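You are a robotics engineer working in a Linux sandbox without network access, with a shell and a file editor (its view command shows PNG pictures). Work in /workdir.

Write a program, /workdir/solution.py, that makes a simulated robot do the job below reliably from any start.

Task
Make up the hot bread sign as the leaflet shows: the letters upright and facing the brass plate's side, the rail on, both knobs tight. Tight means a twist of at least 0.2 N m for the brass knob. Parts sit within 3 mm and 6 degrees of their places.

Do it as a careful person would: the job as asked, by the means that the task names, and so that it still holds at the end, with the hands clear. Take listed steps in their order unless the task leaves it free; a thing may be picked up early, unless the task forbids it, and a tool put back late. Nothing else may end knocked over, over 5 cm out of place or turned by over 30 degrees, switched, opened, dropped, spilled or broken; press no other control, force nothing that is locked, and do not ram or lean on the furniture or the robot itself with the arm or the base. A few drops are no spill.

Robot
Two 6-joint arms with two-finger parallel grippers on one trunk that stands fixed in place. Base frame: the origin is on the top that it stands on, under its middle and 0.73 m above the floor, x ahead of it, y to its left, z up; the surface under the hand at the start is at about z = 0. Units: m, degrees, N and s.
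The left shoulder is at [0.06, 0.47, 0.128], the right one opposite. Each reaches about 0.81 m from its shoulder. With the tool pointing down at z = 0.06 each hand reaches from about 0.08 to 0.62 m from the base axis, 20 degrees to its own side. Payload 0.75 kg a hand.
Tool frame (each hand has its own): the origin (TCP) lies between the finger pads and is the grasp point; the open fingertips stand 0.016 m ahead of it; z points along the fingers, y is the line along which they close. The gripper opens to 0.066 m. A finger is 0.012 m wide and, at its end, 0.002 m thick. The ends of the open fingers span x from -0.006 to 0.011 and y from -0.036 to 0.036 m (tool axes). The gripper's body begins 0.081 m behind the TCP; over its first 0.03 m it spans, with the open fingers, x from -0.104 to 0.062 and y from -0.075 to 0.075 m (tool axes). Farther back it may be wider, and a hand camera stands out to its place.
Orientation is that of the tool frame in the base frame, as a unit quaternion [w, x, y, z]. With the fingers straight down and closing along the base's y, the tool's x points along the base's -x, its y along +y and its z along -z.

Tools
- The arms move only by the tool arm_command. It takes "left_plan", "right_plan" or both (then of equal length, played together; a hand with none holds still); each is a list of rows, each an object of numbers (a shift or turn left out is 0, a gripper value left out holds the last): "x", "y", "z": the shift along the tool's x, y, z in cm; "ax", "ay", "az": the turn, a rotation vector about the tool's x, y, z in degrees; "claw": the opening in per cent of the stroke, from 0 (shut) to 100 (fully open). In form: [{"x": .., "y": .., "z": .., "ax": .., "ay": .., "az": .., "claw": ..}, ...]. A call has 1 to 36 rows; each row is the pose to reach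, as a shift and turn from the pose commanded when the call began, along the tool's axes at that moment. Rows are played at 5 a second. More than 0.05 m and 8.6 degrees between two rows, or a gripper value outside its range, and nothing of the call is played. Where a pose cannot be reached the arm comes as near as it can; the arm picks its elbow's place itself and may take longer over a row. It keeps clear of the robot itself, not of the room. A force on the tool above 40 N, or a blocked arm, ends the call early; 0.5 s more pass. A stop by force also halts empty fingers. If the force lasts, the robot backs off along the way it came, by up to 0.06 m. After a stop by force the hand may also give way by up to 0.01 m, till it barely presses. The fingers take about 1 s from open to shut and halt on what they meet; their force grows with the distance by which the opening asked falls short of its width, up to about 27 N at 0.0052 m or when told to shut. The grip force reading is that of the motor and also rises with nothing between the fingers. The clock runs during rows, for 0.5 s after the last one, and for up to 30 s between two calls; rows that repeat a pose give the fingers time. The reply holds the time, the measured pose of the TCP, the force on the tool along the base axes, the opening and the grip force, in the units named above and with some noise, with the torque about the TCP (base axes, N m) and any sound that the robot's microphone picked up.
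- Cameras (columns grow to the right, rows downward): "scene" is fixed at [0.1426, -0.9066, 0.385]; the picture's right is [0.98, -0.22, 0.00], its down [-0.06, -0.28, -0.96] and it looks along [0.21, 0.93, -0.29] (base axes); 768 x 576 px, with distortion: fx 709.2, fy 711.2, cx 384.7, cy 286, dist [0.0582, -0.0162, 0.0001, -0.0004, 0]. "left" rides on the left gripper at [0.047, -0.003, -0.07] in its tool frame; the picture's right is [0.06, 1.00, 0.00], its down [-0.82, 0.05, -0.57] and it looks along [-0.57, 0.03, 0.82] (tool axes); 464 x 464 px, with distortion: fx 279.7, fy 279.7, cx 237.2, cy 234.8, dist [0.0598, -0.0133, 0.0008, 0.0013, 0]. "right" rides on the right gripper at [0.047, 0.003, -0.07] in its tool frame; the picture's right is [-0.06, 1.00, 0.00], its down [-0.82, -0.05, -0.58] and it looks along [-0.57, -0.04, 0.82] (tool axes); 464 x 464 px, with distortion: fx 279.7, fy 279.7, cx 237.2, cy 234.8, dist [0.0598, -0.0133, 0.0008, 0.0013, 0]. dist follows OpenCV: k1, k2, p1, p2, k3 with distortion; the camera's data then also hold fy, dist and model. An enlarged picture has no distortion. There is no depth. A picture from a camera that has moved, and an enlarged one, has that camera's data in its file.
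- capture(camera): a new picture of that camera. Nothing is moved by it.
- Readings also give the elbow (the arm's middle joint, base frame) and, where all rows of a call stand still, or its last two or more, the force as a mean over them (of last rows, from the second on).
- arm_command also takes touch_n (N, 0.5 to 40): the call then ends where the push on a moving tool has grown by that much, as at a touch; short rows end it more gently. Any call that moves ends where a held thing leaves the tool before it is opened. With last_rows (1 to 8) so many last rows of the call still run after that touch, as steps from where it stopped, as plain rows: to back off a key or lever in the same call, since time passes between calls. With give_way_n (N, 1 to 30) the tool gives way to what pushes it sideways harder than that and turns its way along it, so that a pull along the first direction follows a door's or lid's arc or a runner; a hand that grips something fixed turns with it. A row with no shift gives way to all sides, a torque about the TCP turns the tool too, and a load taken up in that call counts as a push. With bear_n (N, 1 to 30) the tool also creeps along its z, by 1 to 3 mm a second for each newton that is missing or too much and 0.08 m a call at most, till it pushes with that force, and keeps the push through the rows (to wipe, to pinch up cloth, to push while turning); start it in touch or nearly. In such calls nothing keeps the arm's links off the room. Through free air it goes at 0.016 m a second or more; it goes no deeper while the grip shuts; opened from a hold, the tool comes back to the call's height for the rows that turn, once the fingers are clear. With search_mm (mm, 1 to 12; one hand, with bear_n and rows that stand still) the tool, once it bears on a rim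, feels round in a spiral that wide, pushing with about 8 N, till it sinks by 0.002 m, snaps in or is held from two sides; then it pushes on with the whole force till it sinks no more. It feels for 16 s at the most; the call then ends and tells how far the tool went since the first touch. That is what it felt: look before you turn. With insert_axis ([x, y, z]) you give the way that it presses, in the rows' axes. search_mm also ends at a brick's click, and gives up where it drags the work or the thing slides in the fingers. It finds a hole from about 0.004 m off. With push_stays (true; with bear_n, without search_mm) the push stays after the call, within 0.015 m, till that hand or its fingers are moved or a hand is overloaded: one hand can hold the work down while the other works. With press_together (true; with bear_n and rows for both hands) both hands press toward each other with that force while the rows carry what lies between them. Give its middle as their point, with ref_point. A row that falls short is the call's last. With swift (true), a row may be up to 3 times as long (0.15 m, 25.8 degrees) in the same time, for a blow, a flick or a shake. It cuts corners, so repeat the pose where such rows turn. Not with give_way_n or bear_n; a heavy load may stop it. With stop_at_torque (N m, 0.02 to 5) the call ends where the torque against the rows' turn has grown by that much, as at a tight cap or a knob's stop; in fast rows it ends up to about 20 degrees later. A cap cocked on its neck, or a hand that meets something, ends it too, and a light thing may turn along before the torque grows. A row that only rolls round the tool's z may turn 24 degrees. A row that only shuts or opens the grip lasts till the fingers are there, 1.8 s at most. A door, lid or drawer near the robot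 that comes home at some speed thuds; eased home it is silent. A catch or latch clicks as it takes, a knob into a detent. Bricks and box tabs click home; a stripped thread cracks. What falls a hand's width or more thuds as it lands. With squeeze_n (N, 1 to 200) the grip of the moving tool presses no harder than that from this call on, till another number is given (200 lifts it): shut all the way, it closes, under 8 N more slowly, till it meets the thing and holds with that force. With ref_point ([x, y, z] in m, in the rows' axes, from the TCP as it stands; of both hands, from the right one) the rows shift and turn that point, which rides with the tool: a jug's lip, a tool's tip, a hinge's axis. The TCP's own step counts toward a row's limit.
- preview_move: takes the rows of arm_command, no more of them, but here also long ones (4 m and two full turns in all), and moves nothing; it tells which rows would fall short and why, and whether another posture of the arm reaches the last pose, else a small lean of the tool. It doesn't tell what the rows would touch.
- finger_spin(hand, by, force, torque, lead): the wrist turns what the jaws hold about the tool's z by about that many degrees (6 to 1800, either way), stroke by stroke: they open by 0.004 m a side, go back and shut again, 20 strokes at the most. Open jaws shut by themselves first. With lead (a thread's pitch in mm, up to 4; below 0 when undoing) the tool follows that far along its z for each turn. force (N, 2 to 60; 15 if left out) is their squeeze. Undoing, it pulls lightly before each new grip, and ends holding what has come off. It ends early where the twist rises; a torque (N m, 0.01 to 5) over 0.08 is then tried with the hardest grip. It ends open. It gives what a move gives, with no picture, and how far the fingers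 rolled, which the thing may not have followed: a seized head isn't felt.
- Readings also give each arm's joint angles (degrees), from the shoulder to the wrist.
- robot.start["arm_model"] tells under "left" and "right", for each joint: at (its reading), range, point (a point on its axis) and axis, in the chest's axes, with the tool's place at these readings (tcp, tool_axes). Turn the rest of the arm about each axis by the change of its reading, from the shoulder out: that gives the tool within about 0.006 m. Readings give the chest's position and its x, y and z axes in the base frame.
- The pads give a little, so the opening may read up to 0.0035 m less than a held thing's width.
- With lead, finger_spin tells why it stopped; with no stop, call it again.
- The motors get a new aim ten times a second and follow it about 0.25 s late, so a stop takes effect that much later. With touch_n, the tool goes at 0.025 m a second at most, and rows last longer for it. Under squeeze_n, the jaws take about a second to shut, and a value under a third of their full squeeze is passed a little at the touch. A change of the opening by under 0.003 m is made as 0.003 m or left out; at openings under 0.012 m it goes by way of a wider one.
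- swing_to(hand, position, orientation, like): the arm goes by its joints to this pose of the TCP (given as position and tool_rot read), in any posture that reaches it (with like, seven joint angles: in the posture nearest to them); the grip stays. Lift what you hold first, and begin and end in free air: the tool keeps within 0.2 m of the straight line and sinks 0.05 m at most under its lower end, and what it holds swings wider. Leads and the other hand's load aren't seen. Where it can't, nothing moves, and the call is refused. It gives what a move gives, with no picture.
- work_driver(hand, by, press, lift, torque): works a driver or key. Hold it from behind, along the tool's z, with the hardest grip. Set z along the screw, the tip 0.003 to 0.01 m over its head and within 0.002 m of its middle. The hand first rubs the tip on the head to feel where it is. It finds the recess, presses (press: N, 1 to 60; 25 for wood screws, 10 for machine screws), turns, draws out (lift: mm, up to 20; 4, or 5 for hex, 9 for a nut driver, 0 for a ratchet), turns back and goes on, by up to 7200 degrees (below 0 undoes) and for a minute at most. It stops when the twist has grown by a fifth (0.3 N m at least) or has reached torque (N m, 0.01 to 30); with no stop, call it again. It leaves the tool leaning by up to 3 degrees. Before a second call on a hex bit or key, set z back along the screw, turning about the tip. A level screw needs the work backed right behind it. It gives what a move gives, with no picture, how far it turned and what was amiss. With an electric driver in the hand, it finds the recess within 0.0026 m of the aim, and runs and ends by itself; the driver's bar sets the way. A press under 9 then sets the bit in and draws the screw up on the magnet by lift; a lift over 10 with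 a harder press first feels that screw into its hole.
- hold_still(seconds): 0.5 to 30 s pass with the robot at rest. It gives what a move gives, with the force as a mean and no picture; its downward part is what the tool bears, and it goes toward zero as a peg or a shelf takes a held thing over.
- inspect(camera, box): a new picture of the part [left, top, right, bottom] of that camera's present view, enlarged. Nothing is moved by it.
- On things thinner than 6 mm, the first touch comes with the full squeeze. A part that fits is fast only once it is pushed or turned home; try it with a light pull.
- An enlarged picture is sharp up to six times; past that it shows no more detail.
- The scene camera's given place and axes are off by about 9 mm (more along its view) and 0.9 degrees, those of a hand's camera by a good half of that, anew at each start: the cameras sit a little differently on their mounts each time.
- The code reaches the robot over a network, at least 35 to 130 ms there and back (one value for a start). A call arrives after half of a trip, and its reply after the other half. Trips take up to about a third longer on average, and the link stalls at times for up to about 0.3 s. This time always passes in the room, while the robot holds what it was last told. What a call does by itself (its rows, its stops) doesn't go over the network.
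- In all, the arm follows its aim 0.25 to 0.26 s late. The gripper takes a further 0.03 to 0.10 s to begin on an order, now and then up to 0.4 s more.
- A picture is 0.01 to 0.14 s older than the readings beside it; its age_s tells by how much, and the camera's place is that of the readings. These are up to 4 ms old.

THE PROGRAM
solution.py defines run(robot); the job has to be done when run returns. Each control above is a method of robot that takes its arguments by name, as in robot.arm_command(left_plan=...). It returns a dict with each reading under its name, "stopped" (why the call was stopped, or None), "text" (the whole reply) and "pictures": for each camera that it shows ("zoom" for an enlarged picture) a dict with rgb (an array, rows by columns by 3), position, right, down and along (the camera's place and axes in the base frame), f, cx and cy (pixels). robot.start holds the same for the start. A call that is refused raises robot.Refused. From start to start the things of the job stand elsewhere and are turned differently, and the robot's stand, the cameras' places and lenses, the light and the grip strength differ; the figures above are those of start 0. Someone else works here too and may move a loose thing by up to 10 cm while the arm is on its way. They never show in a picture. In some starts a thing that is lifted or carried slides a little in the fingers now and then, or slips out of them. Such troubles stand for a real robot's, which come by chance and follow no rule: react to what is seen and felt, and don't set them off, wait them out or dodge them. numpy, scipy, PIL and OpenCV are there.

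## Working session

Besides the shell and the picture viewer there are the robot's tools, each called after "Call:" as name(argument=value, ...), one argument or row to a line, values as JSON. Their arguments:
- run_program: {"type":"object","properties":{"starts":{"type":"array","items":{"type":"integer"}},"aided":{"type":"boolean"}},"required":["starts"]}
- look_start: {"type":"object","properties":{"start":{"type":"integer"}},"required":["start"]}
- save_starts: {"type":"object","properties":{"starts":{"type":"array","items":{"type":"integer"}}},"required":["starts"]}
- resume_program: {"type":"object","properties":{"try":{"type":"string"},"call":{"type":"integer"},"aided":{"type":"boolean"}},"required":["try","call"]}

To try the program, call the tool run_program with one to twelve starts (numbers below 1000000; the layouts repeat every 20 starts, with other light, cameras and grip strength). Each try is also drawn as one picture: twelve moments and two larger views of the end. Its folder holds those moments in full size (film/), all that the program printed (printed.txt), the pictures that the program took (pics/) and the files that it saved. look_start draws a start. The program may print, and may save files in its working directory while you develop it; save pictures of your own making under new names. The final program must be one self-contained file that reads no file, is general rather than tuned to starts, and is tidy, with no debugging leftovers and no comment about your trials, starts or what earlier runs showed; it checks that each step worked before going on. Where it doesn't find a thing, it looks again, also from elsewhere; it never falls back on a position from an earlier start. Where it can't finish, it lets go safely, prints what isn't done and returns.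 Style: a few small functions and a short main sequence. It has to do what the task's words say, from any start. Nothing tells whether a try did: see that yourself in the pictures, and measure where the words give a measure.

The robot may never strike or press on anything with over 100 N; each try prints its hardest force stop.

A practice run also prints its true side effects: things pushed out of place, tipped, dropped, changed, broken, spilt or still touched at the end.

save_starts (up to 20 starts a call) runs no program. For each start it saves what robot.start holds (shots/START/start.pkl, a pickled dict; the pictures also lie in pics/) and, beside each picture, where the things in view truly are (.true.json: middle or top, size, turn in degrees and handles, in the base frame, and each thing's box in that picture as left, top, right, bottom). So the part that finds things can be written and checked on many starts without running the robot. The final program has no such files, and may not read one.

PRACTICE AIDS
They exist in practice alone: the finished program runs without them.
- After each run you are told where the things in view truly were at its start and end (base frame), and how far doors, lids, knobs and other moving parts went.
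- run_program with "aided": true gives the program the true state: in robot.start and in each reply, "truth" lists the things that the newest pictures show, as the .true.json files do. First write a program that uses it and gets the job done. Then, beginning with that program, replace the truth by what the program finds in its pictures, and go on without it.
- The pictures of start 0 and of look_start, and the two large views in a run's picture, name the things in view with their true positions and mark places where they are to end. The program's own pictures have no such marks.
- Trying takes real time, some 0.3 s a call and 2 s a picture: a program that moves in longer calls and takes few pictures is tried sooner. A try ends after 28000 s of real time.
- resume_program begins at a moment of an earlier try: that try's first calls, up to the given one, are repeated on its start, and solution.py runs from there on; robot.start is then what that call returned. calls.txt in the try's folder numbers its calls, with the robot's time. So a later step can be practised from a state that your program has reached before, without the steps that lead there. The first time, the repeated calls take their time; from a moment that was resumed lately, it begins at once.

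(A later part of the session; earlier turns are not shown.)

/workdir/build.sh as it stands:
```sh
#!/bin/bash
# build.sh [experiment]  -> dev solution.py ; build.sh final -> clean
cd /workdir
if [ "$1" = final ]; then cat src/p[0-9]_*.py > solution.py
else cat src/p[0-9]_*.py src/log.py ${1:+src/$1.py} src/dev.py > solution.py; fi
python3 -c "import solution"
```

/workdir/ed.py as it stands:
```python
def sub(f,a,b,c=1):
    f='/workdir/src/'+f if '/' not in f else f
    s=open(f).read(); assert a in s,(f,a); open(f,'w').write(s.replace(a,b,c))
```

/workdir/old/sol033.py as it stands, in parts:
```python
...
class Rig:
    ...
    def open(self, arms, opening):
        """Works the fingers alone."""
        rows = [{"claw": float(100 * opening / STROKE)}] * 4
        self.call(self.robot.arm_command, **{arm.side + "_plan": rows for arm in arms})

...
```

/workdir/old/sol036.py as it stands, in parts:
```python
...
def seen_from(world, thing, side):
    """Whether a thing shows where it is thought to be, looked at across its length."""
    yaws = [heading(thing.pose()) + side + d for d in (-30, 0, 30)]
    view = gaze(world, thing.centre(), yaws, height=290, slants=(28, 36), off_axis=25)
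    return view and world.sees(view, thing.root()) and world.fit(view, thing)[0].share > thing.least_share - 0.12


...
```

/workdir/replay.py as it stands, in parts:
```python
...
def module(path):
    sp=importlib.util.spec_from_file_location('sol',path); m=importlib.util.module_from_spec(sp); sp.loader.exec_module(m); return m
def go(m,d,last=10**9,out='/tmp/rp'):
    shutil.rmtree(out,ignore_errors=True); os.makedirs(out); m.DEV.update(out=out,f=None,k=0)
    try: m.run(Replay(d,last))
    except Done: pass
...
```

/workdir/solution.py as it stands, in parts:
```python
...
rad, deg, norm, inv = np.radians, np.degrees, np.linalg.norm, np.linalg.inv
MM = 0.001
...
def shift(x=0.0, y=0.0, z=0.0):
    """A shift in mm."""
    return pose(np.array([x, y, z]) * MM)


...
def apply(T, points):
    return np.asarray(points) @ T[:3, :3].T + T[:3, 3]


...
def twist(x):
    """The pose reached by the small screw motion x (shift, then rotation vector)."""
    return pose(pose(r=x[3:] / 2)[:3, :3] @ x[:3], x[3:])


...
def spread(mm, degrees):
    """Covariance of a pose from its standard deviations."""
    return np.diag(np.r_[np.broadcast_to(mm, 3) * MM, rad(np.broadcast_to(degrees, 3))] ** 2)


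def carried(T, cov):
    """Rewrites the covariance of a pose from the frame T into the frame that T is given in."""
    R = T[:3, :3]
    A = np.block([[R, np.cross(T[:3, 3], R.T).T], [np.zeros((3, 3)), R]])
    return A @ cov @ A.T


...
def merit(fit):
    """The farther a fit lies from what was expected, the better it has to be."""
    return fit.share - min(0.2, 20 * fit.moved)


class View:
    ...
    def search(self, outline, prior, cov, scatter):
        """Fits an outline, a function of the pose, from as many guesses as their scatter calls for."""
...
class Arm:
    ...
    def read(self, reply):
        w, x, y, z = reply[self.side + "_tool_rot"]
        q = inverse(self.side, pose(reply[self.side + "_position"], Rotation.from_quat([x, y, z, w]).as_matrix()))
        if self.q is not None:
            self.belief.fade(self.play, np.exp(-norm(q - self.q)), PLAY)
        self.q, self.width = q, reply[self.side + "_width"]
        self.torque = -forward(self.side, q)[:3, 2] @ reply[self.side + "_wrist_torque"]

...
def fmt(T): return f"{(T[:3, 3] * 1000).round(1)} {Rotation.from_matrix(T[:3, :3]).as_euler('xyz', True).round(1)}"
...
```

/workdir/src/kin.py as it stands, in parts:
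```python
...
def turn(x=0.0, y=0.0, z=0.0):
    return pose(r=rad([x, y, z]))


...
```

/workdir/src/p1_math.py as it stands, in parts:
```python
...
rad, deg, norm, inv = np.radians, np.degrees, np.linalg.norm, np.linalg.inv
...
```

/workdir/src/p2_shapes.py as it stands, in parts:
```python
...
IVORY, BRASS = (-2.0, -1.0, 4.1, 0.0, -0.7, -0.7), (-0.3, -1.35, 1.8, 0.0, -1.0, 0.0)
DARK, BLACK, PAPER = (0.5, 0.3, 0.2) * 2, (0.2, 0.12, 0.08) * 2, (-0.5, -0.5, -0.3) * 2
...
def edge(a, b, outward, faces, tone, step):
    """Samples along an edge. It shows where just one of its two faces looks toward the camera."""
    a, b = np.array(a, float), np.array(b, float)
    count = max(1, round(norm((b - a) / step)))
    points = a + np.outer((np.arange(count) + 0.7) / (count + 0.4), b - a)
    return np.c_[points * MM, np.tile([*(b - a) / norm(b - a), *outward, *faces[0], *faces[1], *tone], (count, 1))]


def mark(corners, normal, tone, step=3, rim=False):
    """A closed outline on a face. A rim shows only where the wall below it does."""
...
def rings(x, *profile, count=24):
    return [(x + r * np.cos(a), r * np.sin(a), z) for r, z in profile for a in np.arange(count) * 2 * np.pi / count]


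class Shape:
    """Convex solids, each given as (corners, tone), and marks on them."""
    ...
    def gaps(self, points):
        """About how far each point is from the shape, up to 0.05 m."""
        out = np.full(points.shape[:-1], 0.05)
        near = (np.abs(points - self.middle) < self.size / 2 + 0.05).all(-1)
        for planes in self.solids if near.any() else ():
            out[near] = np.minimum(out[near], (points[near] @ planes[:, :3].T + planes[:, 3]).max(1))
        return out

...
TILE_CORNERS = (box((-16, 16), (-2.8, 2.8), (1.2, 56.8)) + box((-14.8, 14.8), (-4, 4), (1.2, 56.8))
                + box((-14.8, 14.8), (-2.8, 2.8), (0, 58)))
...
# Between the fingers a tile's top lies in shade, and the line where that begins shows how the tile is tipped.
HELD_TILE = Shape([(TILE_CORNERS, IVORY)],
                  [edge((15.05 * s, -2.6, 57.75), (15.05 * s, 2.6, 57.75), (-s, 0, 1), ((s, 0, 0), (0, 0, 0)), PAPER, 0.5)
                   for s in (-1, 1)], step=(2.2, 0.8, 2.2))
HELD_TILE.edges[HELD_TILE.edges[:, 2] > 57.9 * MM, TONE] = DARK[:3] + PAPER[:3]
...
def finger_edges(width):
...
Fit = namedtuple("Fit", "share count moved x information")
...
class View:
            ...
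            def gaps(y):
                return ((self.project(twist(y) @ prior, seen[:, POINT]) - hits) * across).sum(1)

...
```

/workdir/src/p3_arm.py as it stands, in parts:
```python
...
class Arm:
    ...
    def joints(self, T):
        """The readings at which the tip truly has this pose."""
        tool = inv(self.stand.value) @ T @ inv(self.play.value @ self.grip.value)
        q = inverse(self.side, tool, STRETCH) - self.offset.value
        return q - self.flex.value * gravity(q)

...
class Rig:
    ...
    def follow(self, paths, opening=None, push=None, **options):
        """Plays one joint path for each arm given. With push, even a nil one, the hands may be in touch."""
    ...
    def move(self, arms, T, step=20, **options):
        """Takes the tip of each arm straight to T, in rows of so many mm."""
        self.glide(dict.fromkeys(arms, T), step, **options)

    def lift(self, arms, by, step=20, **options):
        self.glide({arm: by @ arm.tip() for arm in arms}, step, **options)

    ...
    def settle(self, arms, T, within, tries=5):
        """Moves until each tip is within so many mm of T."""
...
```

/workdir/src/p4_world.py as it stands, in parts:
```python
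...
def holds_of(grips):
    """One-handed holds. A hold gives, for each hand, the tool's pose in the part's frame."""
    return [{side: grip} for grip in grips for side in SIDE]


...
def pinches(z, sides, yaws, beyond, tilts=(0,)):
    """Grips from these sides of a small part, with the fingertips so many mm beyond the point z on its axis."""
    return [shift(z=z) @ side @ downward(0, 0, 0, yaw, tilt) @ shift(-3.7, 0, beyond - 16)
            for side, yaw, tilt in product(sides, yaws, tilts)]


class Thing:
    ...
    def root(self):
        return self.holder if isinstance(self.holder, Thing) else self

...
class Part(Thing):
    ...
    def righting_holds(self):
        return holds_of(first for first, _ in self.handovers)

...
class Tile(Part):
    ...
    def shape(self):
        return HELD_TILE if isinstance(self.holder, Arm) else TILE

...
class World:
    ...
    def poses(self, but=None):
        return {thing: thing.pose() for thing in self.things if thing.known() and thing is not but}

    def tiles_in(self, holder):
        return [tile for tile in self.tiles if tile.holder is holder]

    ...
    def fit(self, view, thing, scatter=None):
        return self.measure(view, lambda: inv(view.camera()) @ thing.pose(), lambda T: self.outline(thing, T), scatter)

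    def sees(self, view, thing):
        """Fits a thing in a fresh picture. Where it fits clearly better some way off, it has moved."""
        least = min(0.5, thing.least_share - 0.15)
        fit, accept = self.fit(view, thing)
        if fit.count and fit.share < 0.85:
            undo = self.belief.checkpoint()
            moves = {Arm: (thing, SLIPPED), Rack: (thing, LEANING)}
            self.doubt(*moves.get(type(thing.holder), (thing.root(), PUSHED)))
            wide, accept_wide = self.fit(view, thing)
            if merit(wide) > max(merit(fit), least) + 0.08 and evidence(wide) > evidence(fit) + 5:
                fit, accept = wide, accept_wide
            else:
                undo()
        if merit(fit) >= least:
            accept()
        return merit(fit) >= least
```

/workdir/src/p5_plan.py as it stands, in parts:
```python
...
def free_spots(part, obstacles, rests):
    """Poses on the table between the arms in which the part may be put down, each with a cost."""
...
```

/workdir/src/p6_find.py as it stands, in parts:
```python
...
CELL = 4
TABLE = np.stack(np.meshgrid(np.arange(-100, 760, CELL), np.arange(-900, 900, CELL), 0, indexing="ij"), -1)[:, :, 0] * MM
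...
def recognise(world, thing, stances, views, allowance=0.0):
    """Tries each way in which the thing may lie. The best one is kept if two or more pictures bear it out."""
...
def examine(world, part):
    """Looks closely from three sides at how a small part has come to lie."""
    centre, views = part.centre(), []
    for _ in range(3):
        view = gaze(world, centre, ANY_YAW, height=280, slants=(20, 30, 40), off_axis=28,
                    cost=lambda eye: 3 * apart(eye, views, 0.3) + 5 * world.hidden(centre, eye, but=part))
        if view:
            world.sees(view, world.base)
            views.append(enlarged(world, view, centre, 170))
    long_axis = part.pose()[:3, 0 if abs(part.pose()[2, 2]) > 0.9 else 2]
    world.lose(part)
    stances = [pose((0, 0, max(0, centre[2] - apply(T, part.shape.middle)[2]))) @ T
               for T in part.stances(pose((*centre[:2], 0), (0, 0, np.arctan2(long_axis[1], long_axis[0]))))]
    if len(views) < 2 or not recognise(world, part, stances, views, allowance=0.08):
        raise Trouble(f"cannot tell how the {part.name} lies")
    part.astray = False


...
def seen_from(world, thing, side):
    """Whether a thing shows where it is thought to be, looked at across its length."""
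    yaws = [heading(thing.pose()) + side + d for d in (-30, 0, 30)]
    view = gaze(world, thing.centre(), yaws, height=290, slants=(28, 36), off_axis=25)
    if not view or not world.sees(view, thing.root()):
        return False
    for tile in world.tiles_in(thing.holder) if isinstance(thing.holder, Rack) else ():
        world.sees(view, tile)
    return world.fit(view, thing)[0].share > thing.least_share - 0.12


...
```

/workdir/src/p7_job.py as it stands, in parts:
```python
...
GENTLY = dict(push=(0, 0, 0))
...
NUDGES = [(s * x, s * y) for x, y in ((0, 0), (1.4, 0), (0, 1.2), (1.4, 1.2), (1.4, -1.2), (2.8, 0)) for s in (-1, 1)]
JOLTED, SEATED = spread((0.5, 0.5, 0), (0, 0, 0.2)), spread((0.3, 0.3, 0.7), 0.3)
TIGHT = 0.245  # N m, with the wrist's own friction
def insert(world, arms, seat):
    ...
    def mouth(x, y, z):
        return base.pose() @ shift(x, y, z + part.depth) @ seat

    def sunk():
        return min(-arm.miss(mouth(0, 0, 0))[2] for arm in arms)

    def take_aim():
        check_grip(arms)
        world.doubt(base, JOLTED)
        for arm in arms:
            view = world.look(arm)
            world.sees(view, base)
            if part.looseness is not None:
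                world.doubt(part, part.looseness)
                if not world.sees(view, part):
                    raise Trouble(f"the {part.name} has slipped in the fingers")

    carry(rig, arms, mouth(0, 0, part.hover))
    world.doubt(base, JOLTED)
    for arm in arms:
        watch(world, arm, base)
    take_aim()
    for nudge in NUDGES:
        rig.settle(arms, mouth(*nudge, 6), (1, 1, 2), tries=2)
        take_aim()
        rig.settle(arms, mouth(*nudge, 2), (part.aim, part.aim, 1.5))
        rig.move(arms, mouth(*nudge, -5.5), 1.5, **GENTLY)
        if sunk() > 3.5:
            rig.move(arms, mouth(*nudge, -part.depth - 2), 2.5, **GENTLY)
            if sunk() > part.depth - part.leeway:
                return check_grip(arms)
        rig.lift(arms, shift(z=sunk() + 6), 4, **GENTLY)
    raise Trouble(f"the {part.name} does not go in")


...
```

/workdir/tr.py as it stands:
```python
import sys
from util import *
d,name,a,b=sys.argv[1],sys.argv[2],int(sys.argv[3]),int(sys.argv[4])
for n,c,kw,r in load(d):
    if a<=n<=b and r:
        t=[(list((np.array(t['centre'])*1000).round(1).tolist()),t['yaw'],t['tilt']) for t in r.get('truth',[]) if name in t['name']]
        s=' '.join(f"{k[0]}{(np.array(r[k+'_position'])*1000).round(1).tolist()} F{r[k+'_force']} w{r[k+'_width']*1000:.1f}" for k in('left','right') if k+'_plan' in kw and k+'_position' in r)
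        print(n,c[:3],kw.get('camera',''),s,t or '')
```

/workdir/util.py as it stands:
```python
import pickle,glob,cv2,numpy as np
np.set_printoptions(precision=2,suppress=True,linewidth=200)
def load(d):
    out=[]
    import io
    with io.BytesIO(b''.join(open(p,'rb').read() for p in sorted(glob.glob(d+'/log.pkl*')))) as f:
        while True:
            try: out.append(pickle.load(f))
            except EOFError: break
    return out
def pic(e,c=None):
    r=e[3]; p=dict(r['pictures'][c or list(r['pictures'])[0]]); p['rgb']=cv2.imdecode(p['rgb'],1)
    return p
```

```bash
cd /workdir && D=runs/037_start197; awk '$1>=318 && $1<=560' $D/dev.txt | grep -v "settle\|sees base" | cut -c1-170 | head -70; python tr.py $D "letter q tile" 335 540 | awk '{k=$0; sub(/.*\[\(/,"",k); if (k!=last && $0 ~ /\[\(/) print; last=k}' | cut -c1-130 | head -50
```

```text
319 PUSH [(array([0.34, -0.12, -0.16]), [0.1, -2.5, 6.5])]
320 PUSH [(array([0.51, -0.13, 2.26]), [0.4, -3.8, 14.3])]
320 let go at [-154.4 -0.2 16.3] [-0.1 -0.2 -0.2] [(0.008, [0.4, -3.8, 14.3])]
326 SIDE tile 90 True ['0.98/64']
339 ROUTE tile Q from [201.8 370.7 6. ] [-0. 0. -104.6] stops 1 to [120. 30. 0.] [0. 0. -90.] {'left': '[0. 3. 58.] [-180. 0. -90.]'} 0.8
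342 l sees letter rack 0.83/409 0.83/409 d[-0.3 0.3 -0.2] [0.1 0.1 0.1] -> [230.8 363.2 -0. ] [-0. 0. -104.6]
344 l sees letter rack 0.80/395 0.80/395 d[0.2 0. -0.4] [0. 0. 0.1] -> [230.8 363.1 -0. ] [-0. 0. -104.6]
350 l sees tile 0.62/56 0.92/60 d[-0.1 0.2 -0.4] [-5.6 0.1 0. ] -> [2.8 0.1 58. ] [174.4 -0.1 -90. ]
355 l sees tile 0.96/60 d[-0. 0. 0.] [-0. 0.1 0.1] -> [2.8 0.1 58. ] [174.4 -0.1 -90.1]
357 l sees tile 0.98/60 d[-0. 0. -0.1] [-0. 0. 0.] -> [2.8 0.1 58.1] [174.4 -0.1 -90.1]
359 PUSH [(array([0.46, -0.26, 1.31]), [0.0, -7.7, 14.5])]
359 let go at [-6.5 -83. -0.6] [-0.1 0.2 -6.9] [(0.0307, [0.0, -7.7, 14.5])]
361 l sees tile 0.69/81 0.76/78 d[4.5 0.7 0.1] [1.2 -8.4 1.4] -> [120.6 25.6 0.3] [1.2 -8.3 -88.6]
363 l sees tile 0.56/98 0.60/99 d[0.2 -0.1 -0. ] [-0.2 0. 0.4] -> [120.6 25.6 0.2] [1. -8.3 -88.2]
363 ROUTE tile Q from [120.6 25.6 0.2] [1. -8.3 -88.2] stops 0 to [199.9 58. 15.9] [-0. -0. -83.2] {'left': '[-1.3 0. 50.5] [180. 0. 180.]'} 0.0
367 l MISSES tile 0.42/98 0.46/98 -> [120.6 25.6 0.2] [1. -8.3 -88.2]
367 TROUBLE the tile is no longer where it was
373 SIDE base 90 True ['0.94/420']
376 recognise tile 1 True 0.90/98 [144. 24. 0.] [0. 0. 157.5]
381 recognise tile 2 True 0.93/98 0.85/100 [163.5 30.4 35.3] [125.4 -2.8 -83.7]
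395 recognise tile 3 False 0.51/76 0.90/72 0.61/68 [140.1 27. 0. ] [0. 0. -171.7]
395 TROUBLE cannot tell how the tile lies
401 SIDE base 90 True ['0.94/421']
406 recognise tile 1 True 0.98/87 [144. 28. 0.] [0. 0. 157.5]
411 recognise tile 2 True 0.96/88 0.90/100 [165.8 32.9 31.6] [123.3 -8.7 -89.1]
425 recognise tile 3 False 0.51/79 0.85/82 0.62/77 [141.6 30.1 0. ] [0. 0. -173.3]
425 TROUBLE cannot tell how the tile lies
431 recognise base 1 True 0.94/491 [204. 20. 0.] [0. 0. -84.]
436 recognise base 2 True 0.94/491 0.90/575 [203. 33. -0.] [0. 0. -82.9]
439 recognise tile 1 True 0.88/73 [144. 36. 0.] [0. 0. 45.]
444 recognise tile 2 False 0.74/92 0.84/100 [144. 36. 0.] [0. 0. 45.]
444 recognise tile 2 True 0.94/84 0.78/100 [164.5 32.4 31.8] [120.8 -10.1 -87.1]
458 recognise tile 3 True 0.92/100 0.96/100 0.98/99 [166.9 31.4 34.4] [122.5 -0. -83.7]
461 r sees tile 0.97/94 d[-2.3 -0.5 1.1] [-0.1 0.3 0.2] -> [166.7 31.9 33.9] [122.5 -0.5 -83.7]
465 r sees tile 0.96/94 d[-0.1 -0.5 0.3] [0. 0. 0.4] -> [166.7 32. 33.7] [122.5 -0.8 -83.8]
466 PLUCK tile [118.1 26.3 2.5] [-57.5 -0.8 -83.8] {'left': '[129.4 27.8 24. ] [-179.2 2.5 -173.8]'}
471 l sees tile 1.00/94 d[0.4 0.8 -1.2] [0.6 -0.2 -0.2] -> [118.1 26.1 2.1] [-56.9 -1. -83.8]
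473 l sees tile 1.00/80 d[0.4 -0.2 0.2] [0.4 -0.2 -0.2] -> [118.2 26. 2. ] [-56.5 -1.3 -83.8]
478 l sees tile 0.95/62 d[-0.2 -0.5 -0.1] [-0.4 0.2 0.4] -> [13.3 0.2 21.2] [119.6 -0.4 -90. ]
483 l sees tile 0.98/61 d[-0. 0.3 0.1] [0. 0.1 0.1] -> [13.1 0.2 21.4] [119.6 -0.5 -90. ]
485 l sees tile 1.00/60 d[-0. 0.2 0. ] [0. 0. 0.1] -> [13. 0.2 21.5] [119.6 -0.6 -90. ]
487 PUSH [(array([-0.36, -0.75, 0.3 ]), [0.7, -2.9, 8.2])]
487 let go at [38.8 -85.7 1.8] [-56.4 -1.1 -151. ] [(0.031, [0.7, -2.9, 8.2])]
489 l MISSES tile 0.45/79 0.53/68 -> [124.3 -15.4 3. ] [-56.5 -1.3 126.2]
492 l MISSES tile 0.39/73 0.54/73 -> [124.3 -15.4 3. ] [-56.5 -1.3 126.2]
495 l MISSES tile 0.41/74 0.46/72 -> [124.3 -15.4 3. ] [-56.5 -1.3 126.2]
499 l MISSES tile 0.43/80 0.45/80 -> [124.3 -15.4 3. ] [-56.5 -1.3 126.2]
499 TROUBLE the tile is no longer where it was
506 SIDE base 90 True ['0.96/418']
511 recognise tile 1 True 0.98/97 [104. -24. 0.] [0. 0. 45.]
516 recognise tile 2 True 0.96/94 0.98/97 [81.7 -47.3 -1.5] [91.9 13.5 126.9]
530 recognise tile 3 False 0.59/94 0.92/97 0.90/97 [105. -30.1 0. ] [0. 0. 36.4]
530 TROUBLE cannot tell how the tile lies
536 SIDE base 90 True ['0.96/419']
539 recognise tile 1 True 0.91/100 [104. -24. 0.] [0. 0. 45.]
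544 recognise tile 2 True 0.86/97 0.88/97 [82.8 -46.2 -1.7] [90.1 12.3 126.2]
558 recognise tile 3 True 0.88/94 0.99/100 0.93/97 [82.4 -48.9 2.5] [90.1 -0.3 126. ]
335 pre   [([206.0, 368.0, 35.0], -104.0, 11)]
348 arm  l[201.9, 366.0, 88.5] F[4.1, -0.9, -10.5] w30.7 [([206.0, 369.0, 61.0], -104.0, 11)]
349 arm  l[202.0, 365.8, 124.0] F[2.3, -2.8, -9.0] w30.7 [([207.0, 369.0, 96.0], -104.0, 11)]
350 cap left  [([207.0, 369.0, 97.0], -104.0, 11)]
351 arm  l[201.2, 367.8, 194.6] F[2.5, -3.6, -7.9] w30.7 [([206.0, 370.0, 167.0], -104.0, 11)]
352 arm  l[114.1, 30.9, 197.3] F[-1.8, 17.3, -6.8] w30.7 [([121.0, 29.0, 166.0], -90.0, 6)]
353 swi   [([121.0, 29.0, 167.0], -90.0, 5)]
354 arm  l[113.5, 29.3, 121.0] F[0.4, -1.8, 6.5] w30.7 [([121.0, 28.0, 90.0], -90.0, 6)]
356 arm  l[114.5, 30.1, 74.9] F[-0.7, -3.0, 5.7] w30.7 [([122.0, 29.0, 44.0], -90.0, 5)]
358 arm  l[114.4, 28.9, 64.9] F[0.5, -2.6, 5.1] w30.7 [([122.0, 28.0, 34.0], -90.0, 5)]
359 arm  l[114.5, 28.6, 59.9] F[0.0, -7.7, 14.5] w30.7 [([122.0, 28.0, 29.0], -90.0, 5)]
360 arm  l[114.0, 27.9, 60.4] F[-0.9, 7.9, -5.0] w37.7 [([140.0, 27.0, 18.0], -83.0, 58)]
475 arm  l[125.9, 25.6, 27.1] F[0.3, 5.6, -4.2] w31.0 [([141.0, 27.0, 18.0], -83.0, 58)]
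476 arm  l[126.1, 24.8, 51.7] F[0.0, -0.3, -9.0] w31.0 [([141.0, 26.0, 43.0], -82.0, 58)]
477 arm  l[126.6, 24.1, 87.3] F[-0.4, -1.7, -8.4] w31.0 [([141.0, 25.0, 79.0], -82.0, 58)]
479 arm  l[127.0, 25.5, 199.1] F[0.2, -1.9, -7.0] w31.0 [([141.0, 25.0, 190.0], -82.0, 58)]
480 arm  l[112.5, -22.1, 199.1] F[-3.9, 20.9, -8.7] w31.0 [([105.0, -31.0, 189.0], 127.0, 58)]
481 swi   [([105.0, -31.0, 190.0], 127.0, 58)]
482 arm  l[110.4, -22.7, 90.0] F[0.4, -1.6, 6.0] w31.0 [([103.0, -30.0, 79.0], 127.0, 58)]
484 arm  l[113.0, -24.4, 45.0] F[-0.8, -2.5, 6.1] w31.0 [([106.0, -31.0, 35.0], 127.0, 58)]
486 arm  l[112.4, -24.6, 34.1] F[0.9, -1.5, 5.6] w31.0 [([106.0, -31.0, 24.0], 127.0, 58)]
487 arm  l[113.0, -24.7, 28.7] F[0.7, -2.9, 8.2] w31.0 [([106.0, -31.0, 18.0], 127.0, 58)]
488 arm  l[112.7, -24.5, 28.6] F[-1.0, 3.7, -2.9] w38.0 [([105.0, -32.0, 5.0], 128.0, 90)]
490 arm  l[113.0, -24.2, 28.6] F[-0.8, 6.6, -1.2] w30.7 [([104.0, -31.0, 5.0], 127.0, 90)]
493 arm  l[113.4, -24.2, 28.6] F[-0.4, 7.3, -1.6] w30.7 [([104.0, -32.0, 5.0], 126.0, 90)]
496 arm  l[114.1, -24.3, 30.4] F[-1.0, 10.5, 0.0] w30.7 [([105.0, -32.0, 6.0], 126.0, 90)]
497 arm  l[113.7, -24.2, 30.5] F[-2.0, 8.9, -4.1] w37.7 [([105.0, -32.0, 5.0], 126.0, 90)]
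```

```bash
cd /workdir && python - <<'E'
from ed import sub
sub('p6_find.py','''    if not view or not world.sees(view, thing.root()):
        return False
    for tile in world.tiles_in(thing.holder) if isinstance(thing.holder, Rack) else ():
        world.sees(view, tile)
    return world.fit(view, thing)[0].share > thing.least_share - 0.12
''','''    return view and world.sees(view, thing.root()) and world.fit(view, thing)[0].share > thing.least_share - 0.12
''')
sub('p4_world.py','''        if merit(fit) >= least:
            accept()
        return merit(fit) >= least
''','''        if merit(fit) < least:
            return False
        accept()
        for tile in self.tiles_in(thing) if isinstance(thing, Rack) else ():
            self.sees(view, tile)
        return True
''')
E
./build.sh; cat > t_lean.py <<'E'
from replay import *
import inspect
new=open('solution.py').read()
m=module(sys.argv[1])
import re,textwrap
src=re.search(r'    def sees\(self, view, thing\):.*?\n\n\n',new,re.S)[0]
exec("LEANING=carried(shift(z=-24), spread((1, 0.5, 0.3), (8, 2, 1)))\nWorld.tiles_in=lambda s,h:[t for t in s.tiles if t.holder is h]\n"+textwrap.dedent(src).replace('def sees','def _sees'),m.__dict__)
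for d in sys.argv[2:]:
    go(m,'runs/'+d,10**9,'/tmp/rp'+d); n=0; out=[]
    for l in open('/tmp/rp'+d+'/dev.txt'):
        r=re.search(r'^(\d+) . (sees|MISSES) tile (.*?) ?(d\[.*)?-> \[(.*?)\] \[(.*?)\]',l)
        if r:
            p,e=(np.array(r[k].split(),float) for k in(5,6))
            if abs(abs(p[1])-30)<3 and p[2]<30 and abs(p[0])<50:
                n+=1
                if abs(e).max()>1.5: out.append(f'{r[1]} {r[3]} {p} {e}')
    print(d,l.split()[0],n,*out[:14],sep='\n   ' if out else ' ')
E
export OMP_NUM_THREADS=1 OPENBLAS_NUM_THREADS=1; (timeout 560 python t_lean.py old/sol036.py 036_start180 036_start183 036_start190 036_start197 > /tmp/a.txt 2>&1 &  timeout 560 python t_lean.py old/sol036.py 036_start184 036_start187 036_start192 036_start196 > /tmp/b.txt 2>&1; wait); cat /tmp/a.txt /tmp/b.txt | cut -c1-150
```

```text
036_start180
   970
   88
   337 0.58/42 0.73/42 [ 46.2 -29.8   6. ] [ 2.9 -0.5 -0. ]
Setback: the tile does not go in
Setback: the tile does not go in
036_start183 1219 88
Setback: something is in the way
036_start190
   911
   88
   535 0.51/40 0.69/40 [ 46.4 -29.9   6. ] [ 2.1 -0.4  0. ]
Setback: the tile does not go in
Setback: something is in the way
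036_start197 989 88
```

```bash
cd /workdir && sed -i "s/go(m,'runs\/'+d,10\*\*9/go(m,'runs\/'+d,int(os.environ.get('LAST',10**9))/" t_lean.py; export OMP_NUM_THREADS=1 OPENBLAS_NUM_THREADS=1; (LAST=165 timeout 560 python -u t_lean.py old/sol037.py 037_start190 037_start195 > /tmp/a.txt 2>&1 & LAST=346 timeout 560 python -u t_lean.py old/sol037.py 037_start197 037_start183 > /tmp/b.txt 2>&1; wait); cat /tmp/a.txt /tmp/b.txt | cut -c1-150; grep -B6 "in the way" /tmp/rp036_start190/dev.txt | cut -c1-220;  grep "^9[01][0-9] ROUTE\|^89[0-9] ROUTE" runs/036_start190/dev.txt
```

```text
Setback: the arm fell short: stopped in row 5 (right hand): the force on the tool passed its limit at 48 N (the readings are from after the stop); the
037_start190
   165
   48
   159 0.35/79 0.79/68 [ -0.7 -29.1   6.1] [10.8 -0.1  0.3]
   161 0.75/57 0.75/56 [ -0.8 -29.    6.1] [11.  -0.   0.2]
Setback: the arm fell short: stopped in row 5 (right hand): the force on the tool passed its limit at 62 N (the readings are from after the stop); the
037_start195
   165
   48
   148 0.33/79 0.76/68 [ -0.7 -29.1   6.1] [10.7  0.5  0.2]
   150 0.79/63 0.79/62 [ -0.7 -29.    6.1] [10.9  0.4  0.2]
037_start197
   346
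   60
   342 0.17/73 1.00/73 [  0.2 -30.7   6. ] [-10.9  -0.1  -0.1]
   344 1.00/73 [  0.3 -30.5   6.1] [-10.7  -0.2  -0.1]
Setback: something is in the way
diverged at 149
037_start183
   149
   48
   145 0.38/79 0.73/60 [ -0.8 -28.8   6.1] [11.2 -0.4 -0.2]
895 TROUBLE the arm fell short: None
896 TROUBLE the arm fell short: None
896 settle 5 [array([-0.47, -1.62, -7.29])]
898 TROUBLE the arm fell short: None
898 PUSH [(array([-1.62, -2.06, 39.13]), [0.3, -0.1, -9.0])]
898 TROUBLE the arm fell short: None
898 TROUBLE something is in the way
```

```bash
cd /workdir && python - <<'E'
from ed import sub
sub('p3_arm.py','''    def lift(self, arms, by''','''    def trace(self, arms, poses, **options):
        self.follow({arm: [arm.joints(T) for T in poses] for arm in arms}, **options)

    def lift(self, arms, by''')
sub('p7_job.py','''JOLTED, SEATED =''','''WIGGLE = [turn(z=45 * k) @ shift(1 + 0.08 * k) @ turn(z=2.5 * np.cos(rad(90 * k)) - 45 * k) for k in range(16)]
JOLTED, SEATED =''')
sub('p7_job.py','''    take_aim()
    for nudge in NUDGES:
        rig.settle(arms, mouth(*nudge, 6), (1, 1, 2), tries=2)
''','''    for nudge in NUDGES:
        take_aim()
        rig.settle(arms, mouth(*nudge, 6), (1, 1, 2), tries=2)
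''')
sub('p7_job.py','''        if sunk() > 3.5:
''','''        if sunk() < 3.5 and isinstance(part, Tile):
            rig.trace(arms, [mouth(*nudge, -5) @ T for T in WIGGLE + [shift()]], **GENTLY)
        if sunk() > 3.5:
''')
sub('p7_job.py','''        rig.lift(arms, shift(z=sunk() + 6), 4, **GENTLY)
''','''        rig.lift(arms, shift(z=sunk() + 6), 4, **GENTLY)
        rig.move(arms, mouth(0, 0, part.hover))
''')
sub('p6_find.py','''    if len(views) < 2 or not recognise(world, part, stances, views, allowance=0.08):''','''    if len(views) < 2 or not recognise(world, part, stances + [part.last_pose], views, allowance=0.08):''')
E
awk 'length > 120 {print FILENAME":"FNR": "$0}' src/p[0-9]_*.py
```

```text
src/p2_shapes.py:110:                   [edge((15.05 * s, -2.6, 57.75), (15.05 * s, 2.6, 57.75), (-s, 0, 1), ((s, 0, 0), (0, 0, 0)), PAPER, 0.5)
src/p2_shapes.py:120:              [mark(rings(0, (12.05, 20.1)), (0, 0, 1), DARK, 1.7, rim=True), mark(rings(0, (3.6, 0)), (0, 0, -1), DARK)],
src/p2_shapes.py:140:         for a, b, outward, step in ((near, far, (0, -s, 0), 1.2), (far, root, (0, -s, 0), 2.5), (tip, back, (1, 0, 0), 2)):
src/p2_shapes.py:260:         share = min(found.mean(), found[crosswise].mean() + 0.25 if crosswise.sum() > 9 else 1) - 0.002 * x @ stiffness @ x
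src/p4_world.py:128:         return holds_of(grip for z in (10, 48) for grip in pinches(z, [turn(x=90), turn(x=-90)], (90, 270), 0, (-30, 30)))
src/p4_world.py:155:     tumbles = KNOB.lying(*(turn(z=yaw) @ turn(x=roll) for roll, step in ((75, 45), (155, 90)) for yaw in range(0, 360, step)))
src/p4_world.py:192:         return any(thing.shape.hides(apply(inv(T), [point]), apply(inv(T), eye)) for thing, T in self.poses(but).items())
src/p5_plan.py:28:             gaps += [other.shape.gaps(apply(D, shape.points)).min(), shape.gaps(apply(inv(D), other.shape.points)).min()]
src/p5_plan.py:49:     """The effort of a hold where the part lies. Holds that have failed, or that leave the fingers little play, count more."""
src/p6_find.py:6: TABLE = np.stack(np.meshgrid(np.arange(-100, 760, CELL), np.arange(-900, 900, CELL), 0, indexing="ij"), -1)[:, :, 0] * MM
src/p7_job.py:132:     spots, next_holds = free_spots(part, obstacles, part.rests[:1] + as_it_lay), part.seating_holds + part.righting_holds()
```

```bash
cd /workdir && python - <<'E'
from ed import sub
sub('p2_shapes.py','''HELD_TILE = Shape([(TILE_CORNERS, IVORY)],
                  [edge((15.05 * s, -2.6, 57.75), (15.05 * s, 2.6, 57.75), (-s, 0, 1), ((s, 0, 0), (0, 0, 0)), PAPER, 0.5)
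                   for s in (-1, 1)], step=(2.2, 0.8, 2.2))''','''CREASES = [edge((15.05 * s, -2.6, 57.75), (15.05 * s, 2.6, 57.75), (-s, 0, 1), ((s, 0, 0), (0, 0, 0)), PAPER, 0.5)
           for s in (-1, 1)]
HELD_TILE = Shape([(TILE_CORNERS, IVORY)], CREASES, step=(2.2, 0.8, 2.2))''')
sub('p2_shapes.py','''DARK, 1.7, rim=True), mark(rings(0, (3.6, 0)), (0, 0, -1), DARK)],
             step=1.7)''','''DARK, 1.7, rim=True),
              mark(rings(0, (3.6, 0)), (0, 0, -1), DARK)], step=1.7)''')
sub('p2_shapes.py','''        for a, b, outward, step in ((near, far, (0, -s, 0), 1.2), (far, root, (0, -s, 0), 2.5), (tip, back, (1, 0, 0), 2)):
            out.append(edge(a, b, outward, np.zeros((2, 3)), BLACK, step))''','''        lines = (near, far, (0, -s, 0), 1.2), (far, root, (0, -s, 0), 2.5), (tip, back, (1, 0, 0), 2)
        out += [edge(a, b, outward, np.zeros((2, 3)), BLACK, step) for a, b, outward, step in lines]''')
sub('p2_shapes.py','''else 1) - 0.002 * x @ stiffness @ x
        return Fit(share, len(seen), norm(apply(twist(x), expected) - expected, axis=1).mean(), x, information)''','''else 1)
        moved = norm(apply(twist(x), expected) - expected, axis=1).mean()
        return Fit(share - 0.002 * x @ stiffness @ x, len(seen), moved, x, information)''')
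sub('p4_world.py','''        return holds_of(grip for z in (10, 48) for grip in pinches(z, [turn(x=90), turn(x=-90)], (90, 270), 0, (-30, 30)))''','''        faces = [turn(x=90), turn(x=-90)]
        return holds_of(grip for z in (10, 48) for grip in pinches(z, faces, (90, 270), 0, (-30, 30)))''')
sub('p4_world.py','''for roll, step in ((75, 45), (155, 90)) for yaw in range(0, 360, step)))''','''for roll, step in ((75, 45), (155, 90))
                           for yaw in range(0, 360, step)))''')
sub('p4_world.py','''apply(inv(T), eye)) for thing, T in self.poses(but).items())''','''apply(inv(T), eye))
                   for thing, T in self.poses(but).items())''')
sub('p5_plan.py','''            gaps += [other.shape.gaps(apply(D, shape.points)).min(), shape.gaps(apply(inv(D), other.shape.points)).min()]''','''            gaps.append(other.shape.gaps(apply(D, shape.points)).min())
            gaps.append(shape.gaps(apply(inv(D), other.shape.points)).min())''')
sub('p5_plan.py','''Holds that have failed, or that leave the fingers little play, count more."""''','''One that has failed, or leaves the fingers little play, counts more."""''')
sub('p6_find.py','''TABLE = np.stack(np.meshgrid(np.arange(-100, 760, CELL), np.arange(-900, 900, CELL), 0, indexing="ij"), -1)[:, :, 0] * MM''','''TABLE = np.stack(np.mgrid[-100:760:CELL, -900:900:CELL, :1], -1)[:, :, 0] * MM''')
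sub('p7_job.py','''    spots, next_holds = free_spots(part, obstacles, part.rests[:1] + as_it_lay), part.seating_holds + part.righting_holds()''','''    spots = free_spots(part, obstacles, part.rests[:1] + as_it_lay)
    next_holds = part.seating_holds + part.righting_holds()''')
E
awk 'length > 120 {print FILENAME":"FNR": "$0}' src/p[0-9]_*.py; ./build.sh; python - <<'E'
from replay import *
a,b=module('solution.py'),module('old/sol037.py'); print(np.allclose(a.TABLE,b.TABLE),a.TABLE.shape,np.allclose(a.HELD_TILE.edges,b.HELD_TILE.edges),np.allclose(a.finger_edges(.05),b.finger_edges(.05)))
for T in a.WIGGLE[:6]: print(a.fmt(T))
E
export OMP_NUM_THREADS=1 OPENBLAS_NUM_THREADS=1; timeout 400 python mock.py 0 14 | cut -c1-300 | tail
```

```text
True (215, 450, 3) True True
[1. 0. 0.] [0.  0.  2.5]
[0.8 0.8 0. ] [0. 0. 0.]
[0.  1.2 0. ] [ 0.   0.  -2.5]
[-0.9  0.9  0. ] [0. 0. 0.]
[-1.3  0.   0. ] [0.  0.  2.5]
[-1. -1.  0.] [0. 0. 0.]
0 calls 707 t 786 cpu 53 {'load-other hand': (-6, 431), 'load-tile': (-6, 441), 'hand-knob': (-2, 487), 'hand-rail': (-6, 572)}
14 calls 785 t 908 cpu 68 {'load-leaflet': (0, 447), 'load-other hand': (-8, 509), 'load-tile': (-6, 519), 'hand-knob': (-2, 565), 'hand-rail': (-5, 768)}
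```

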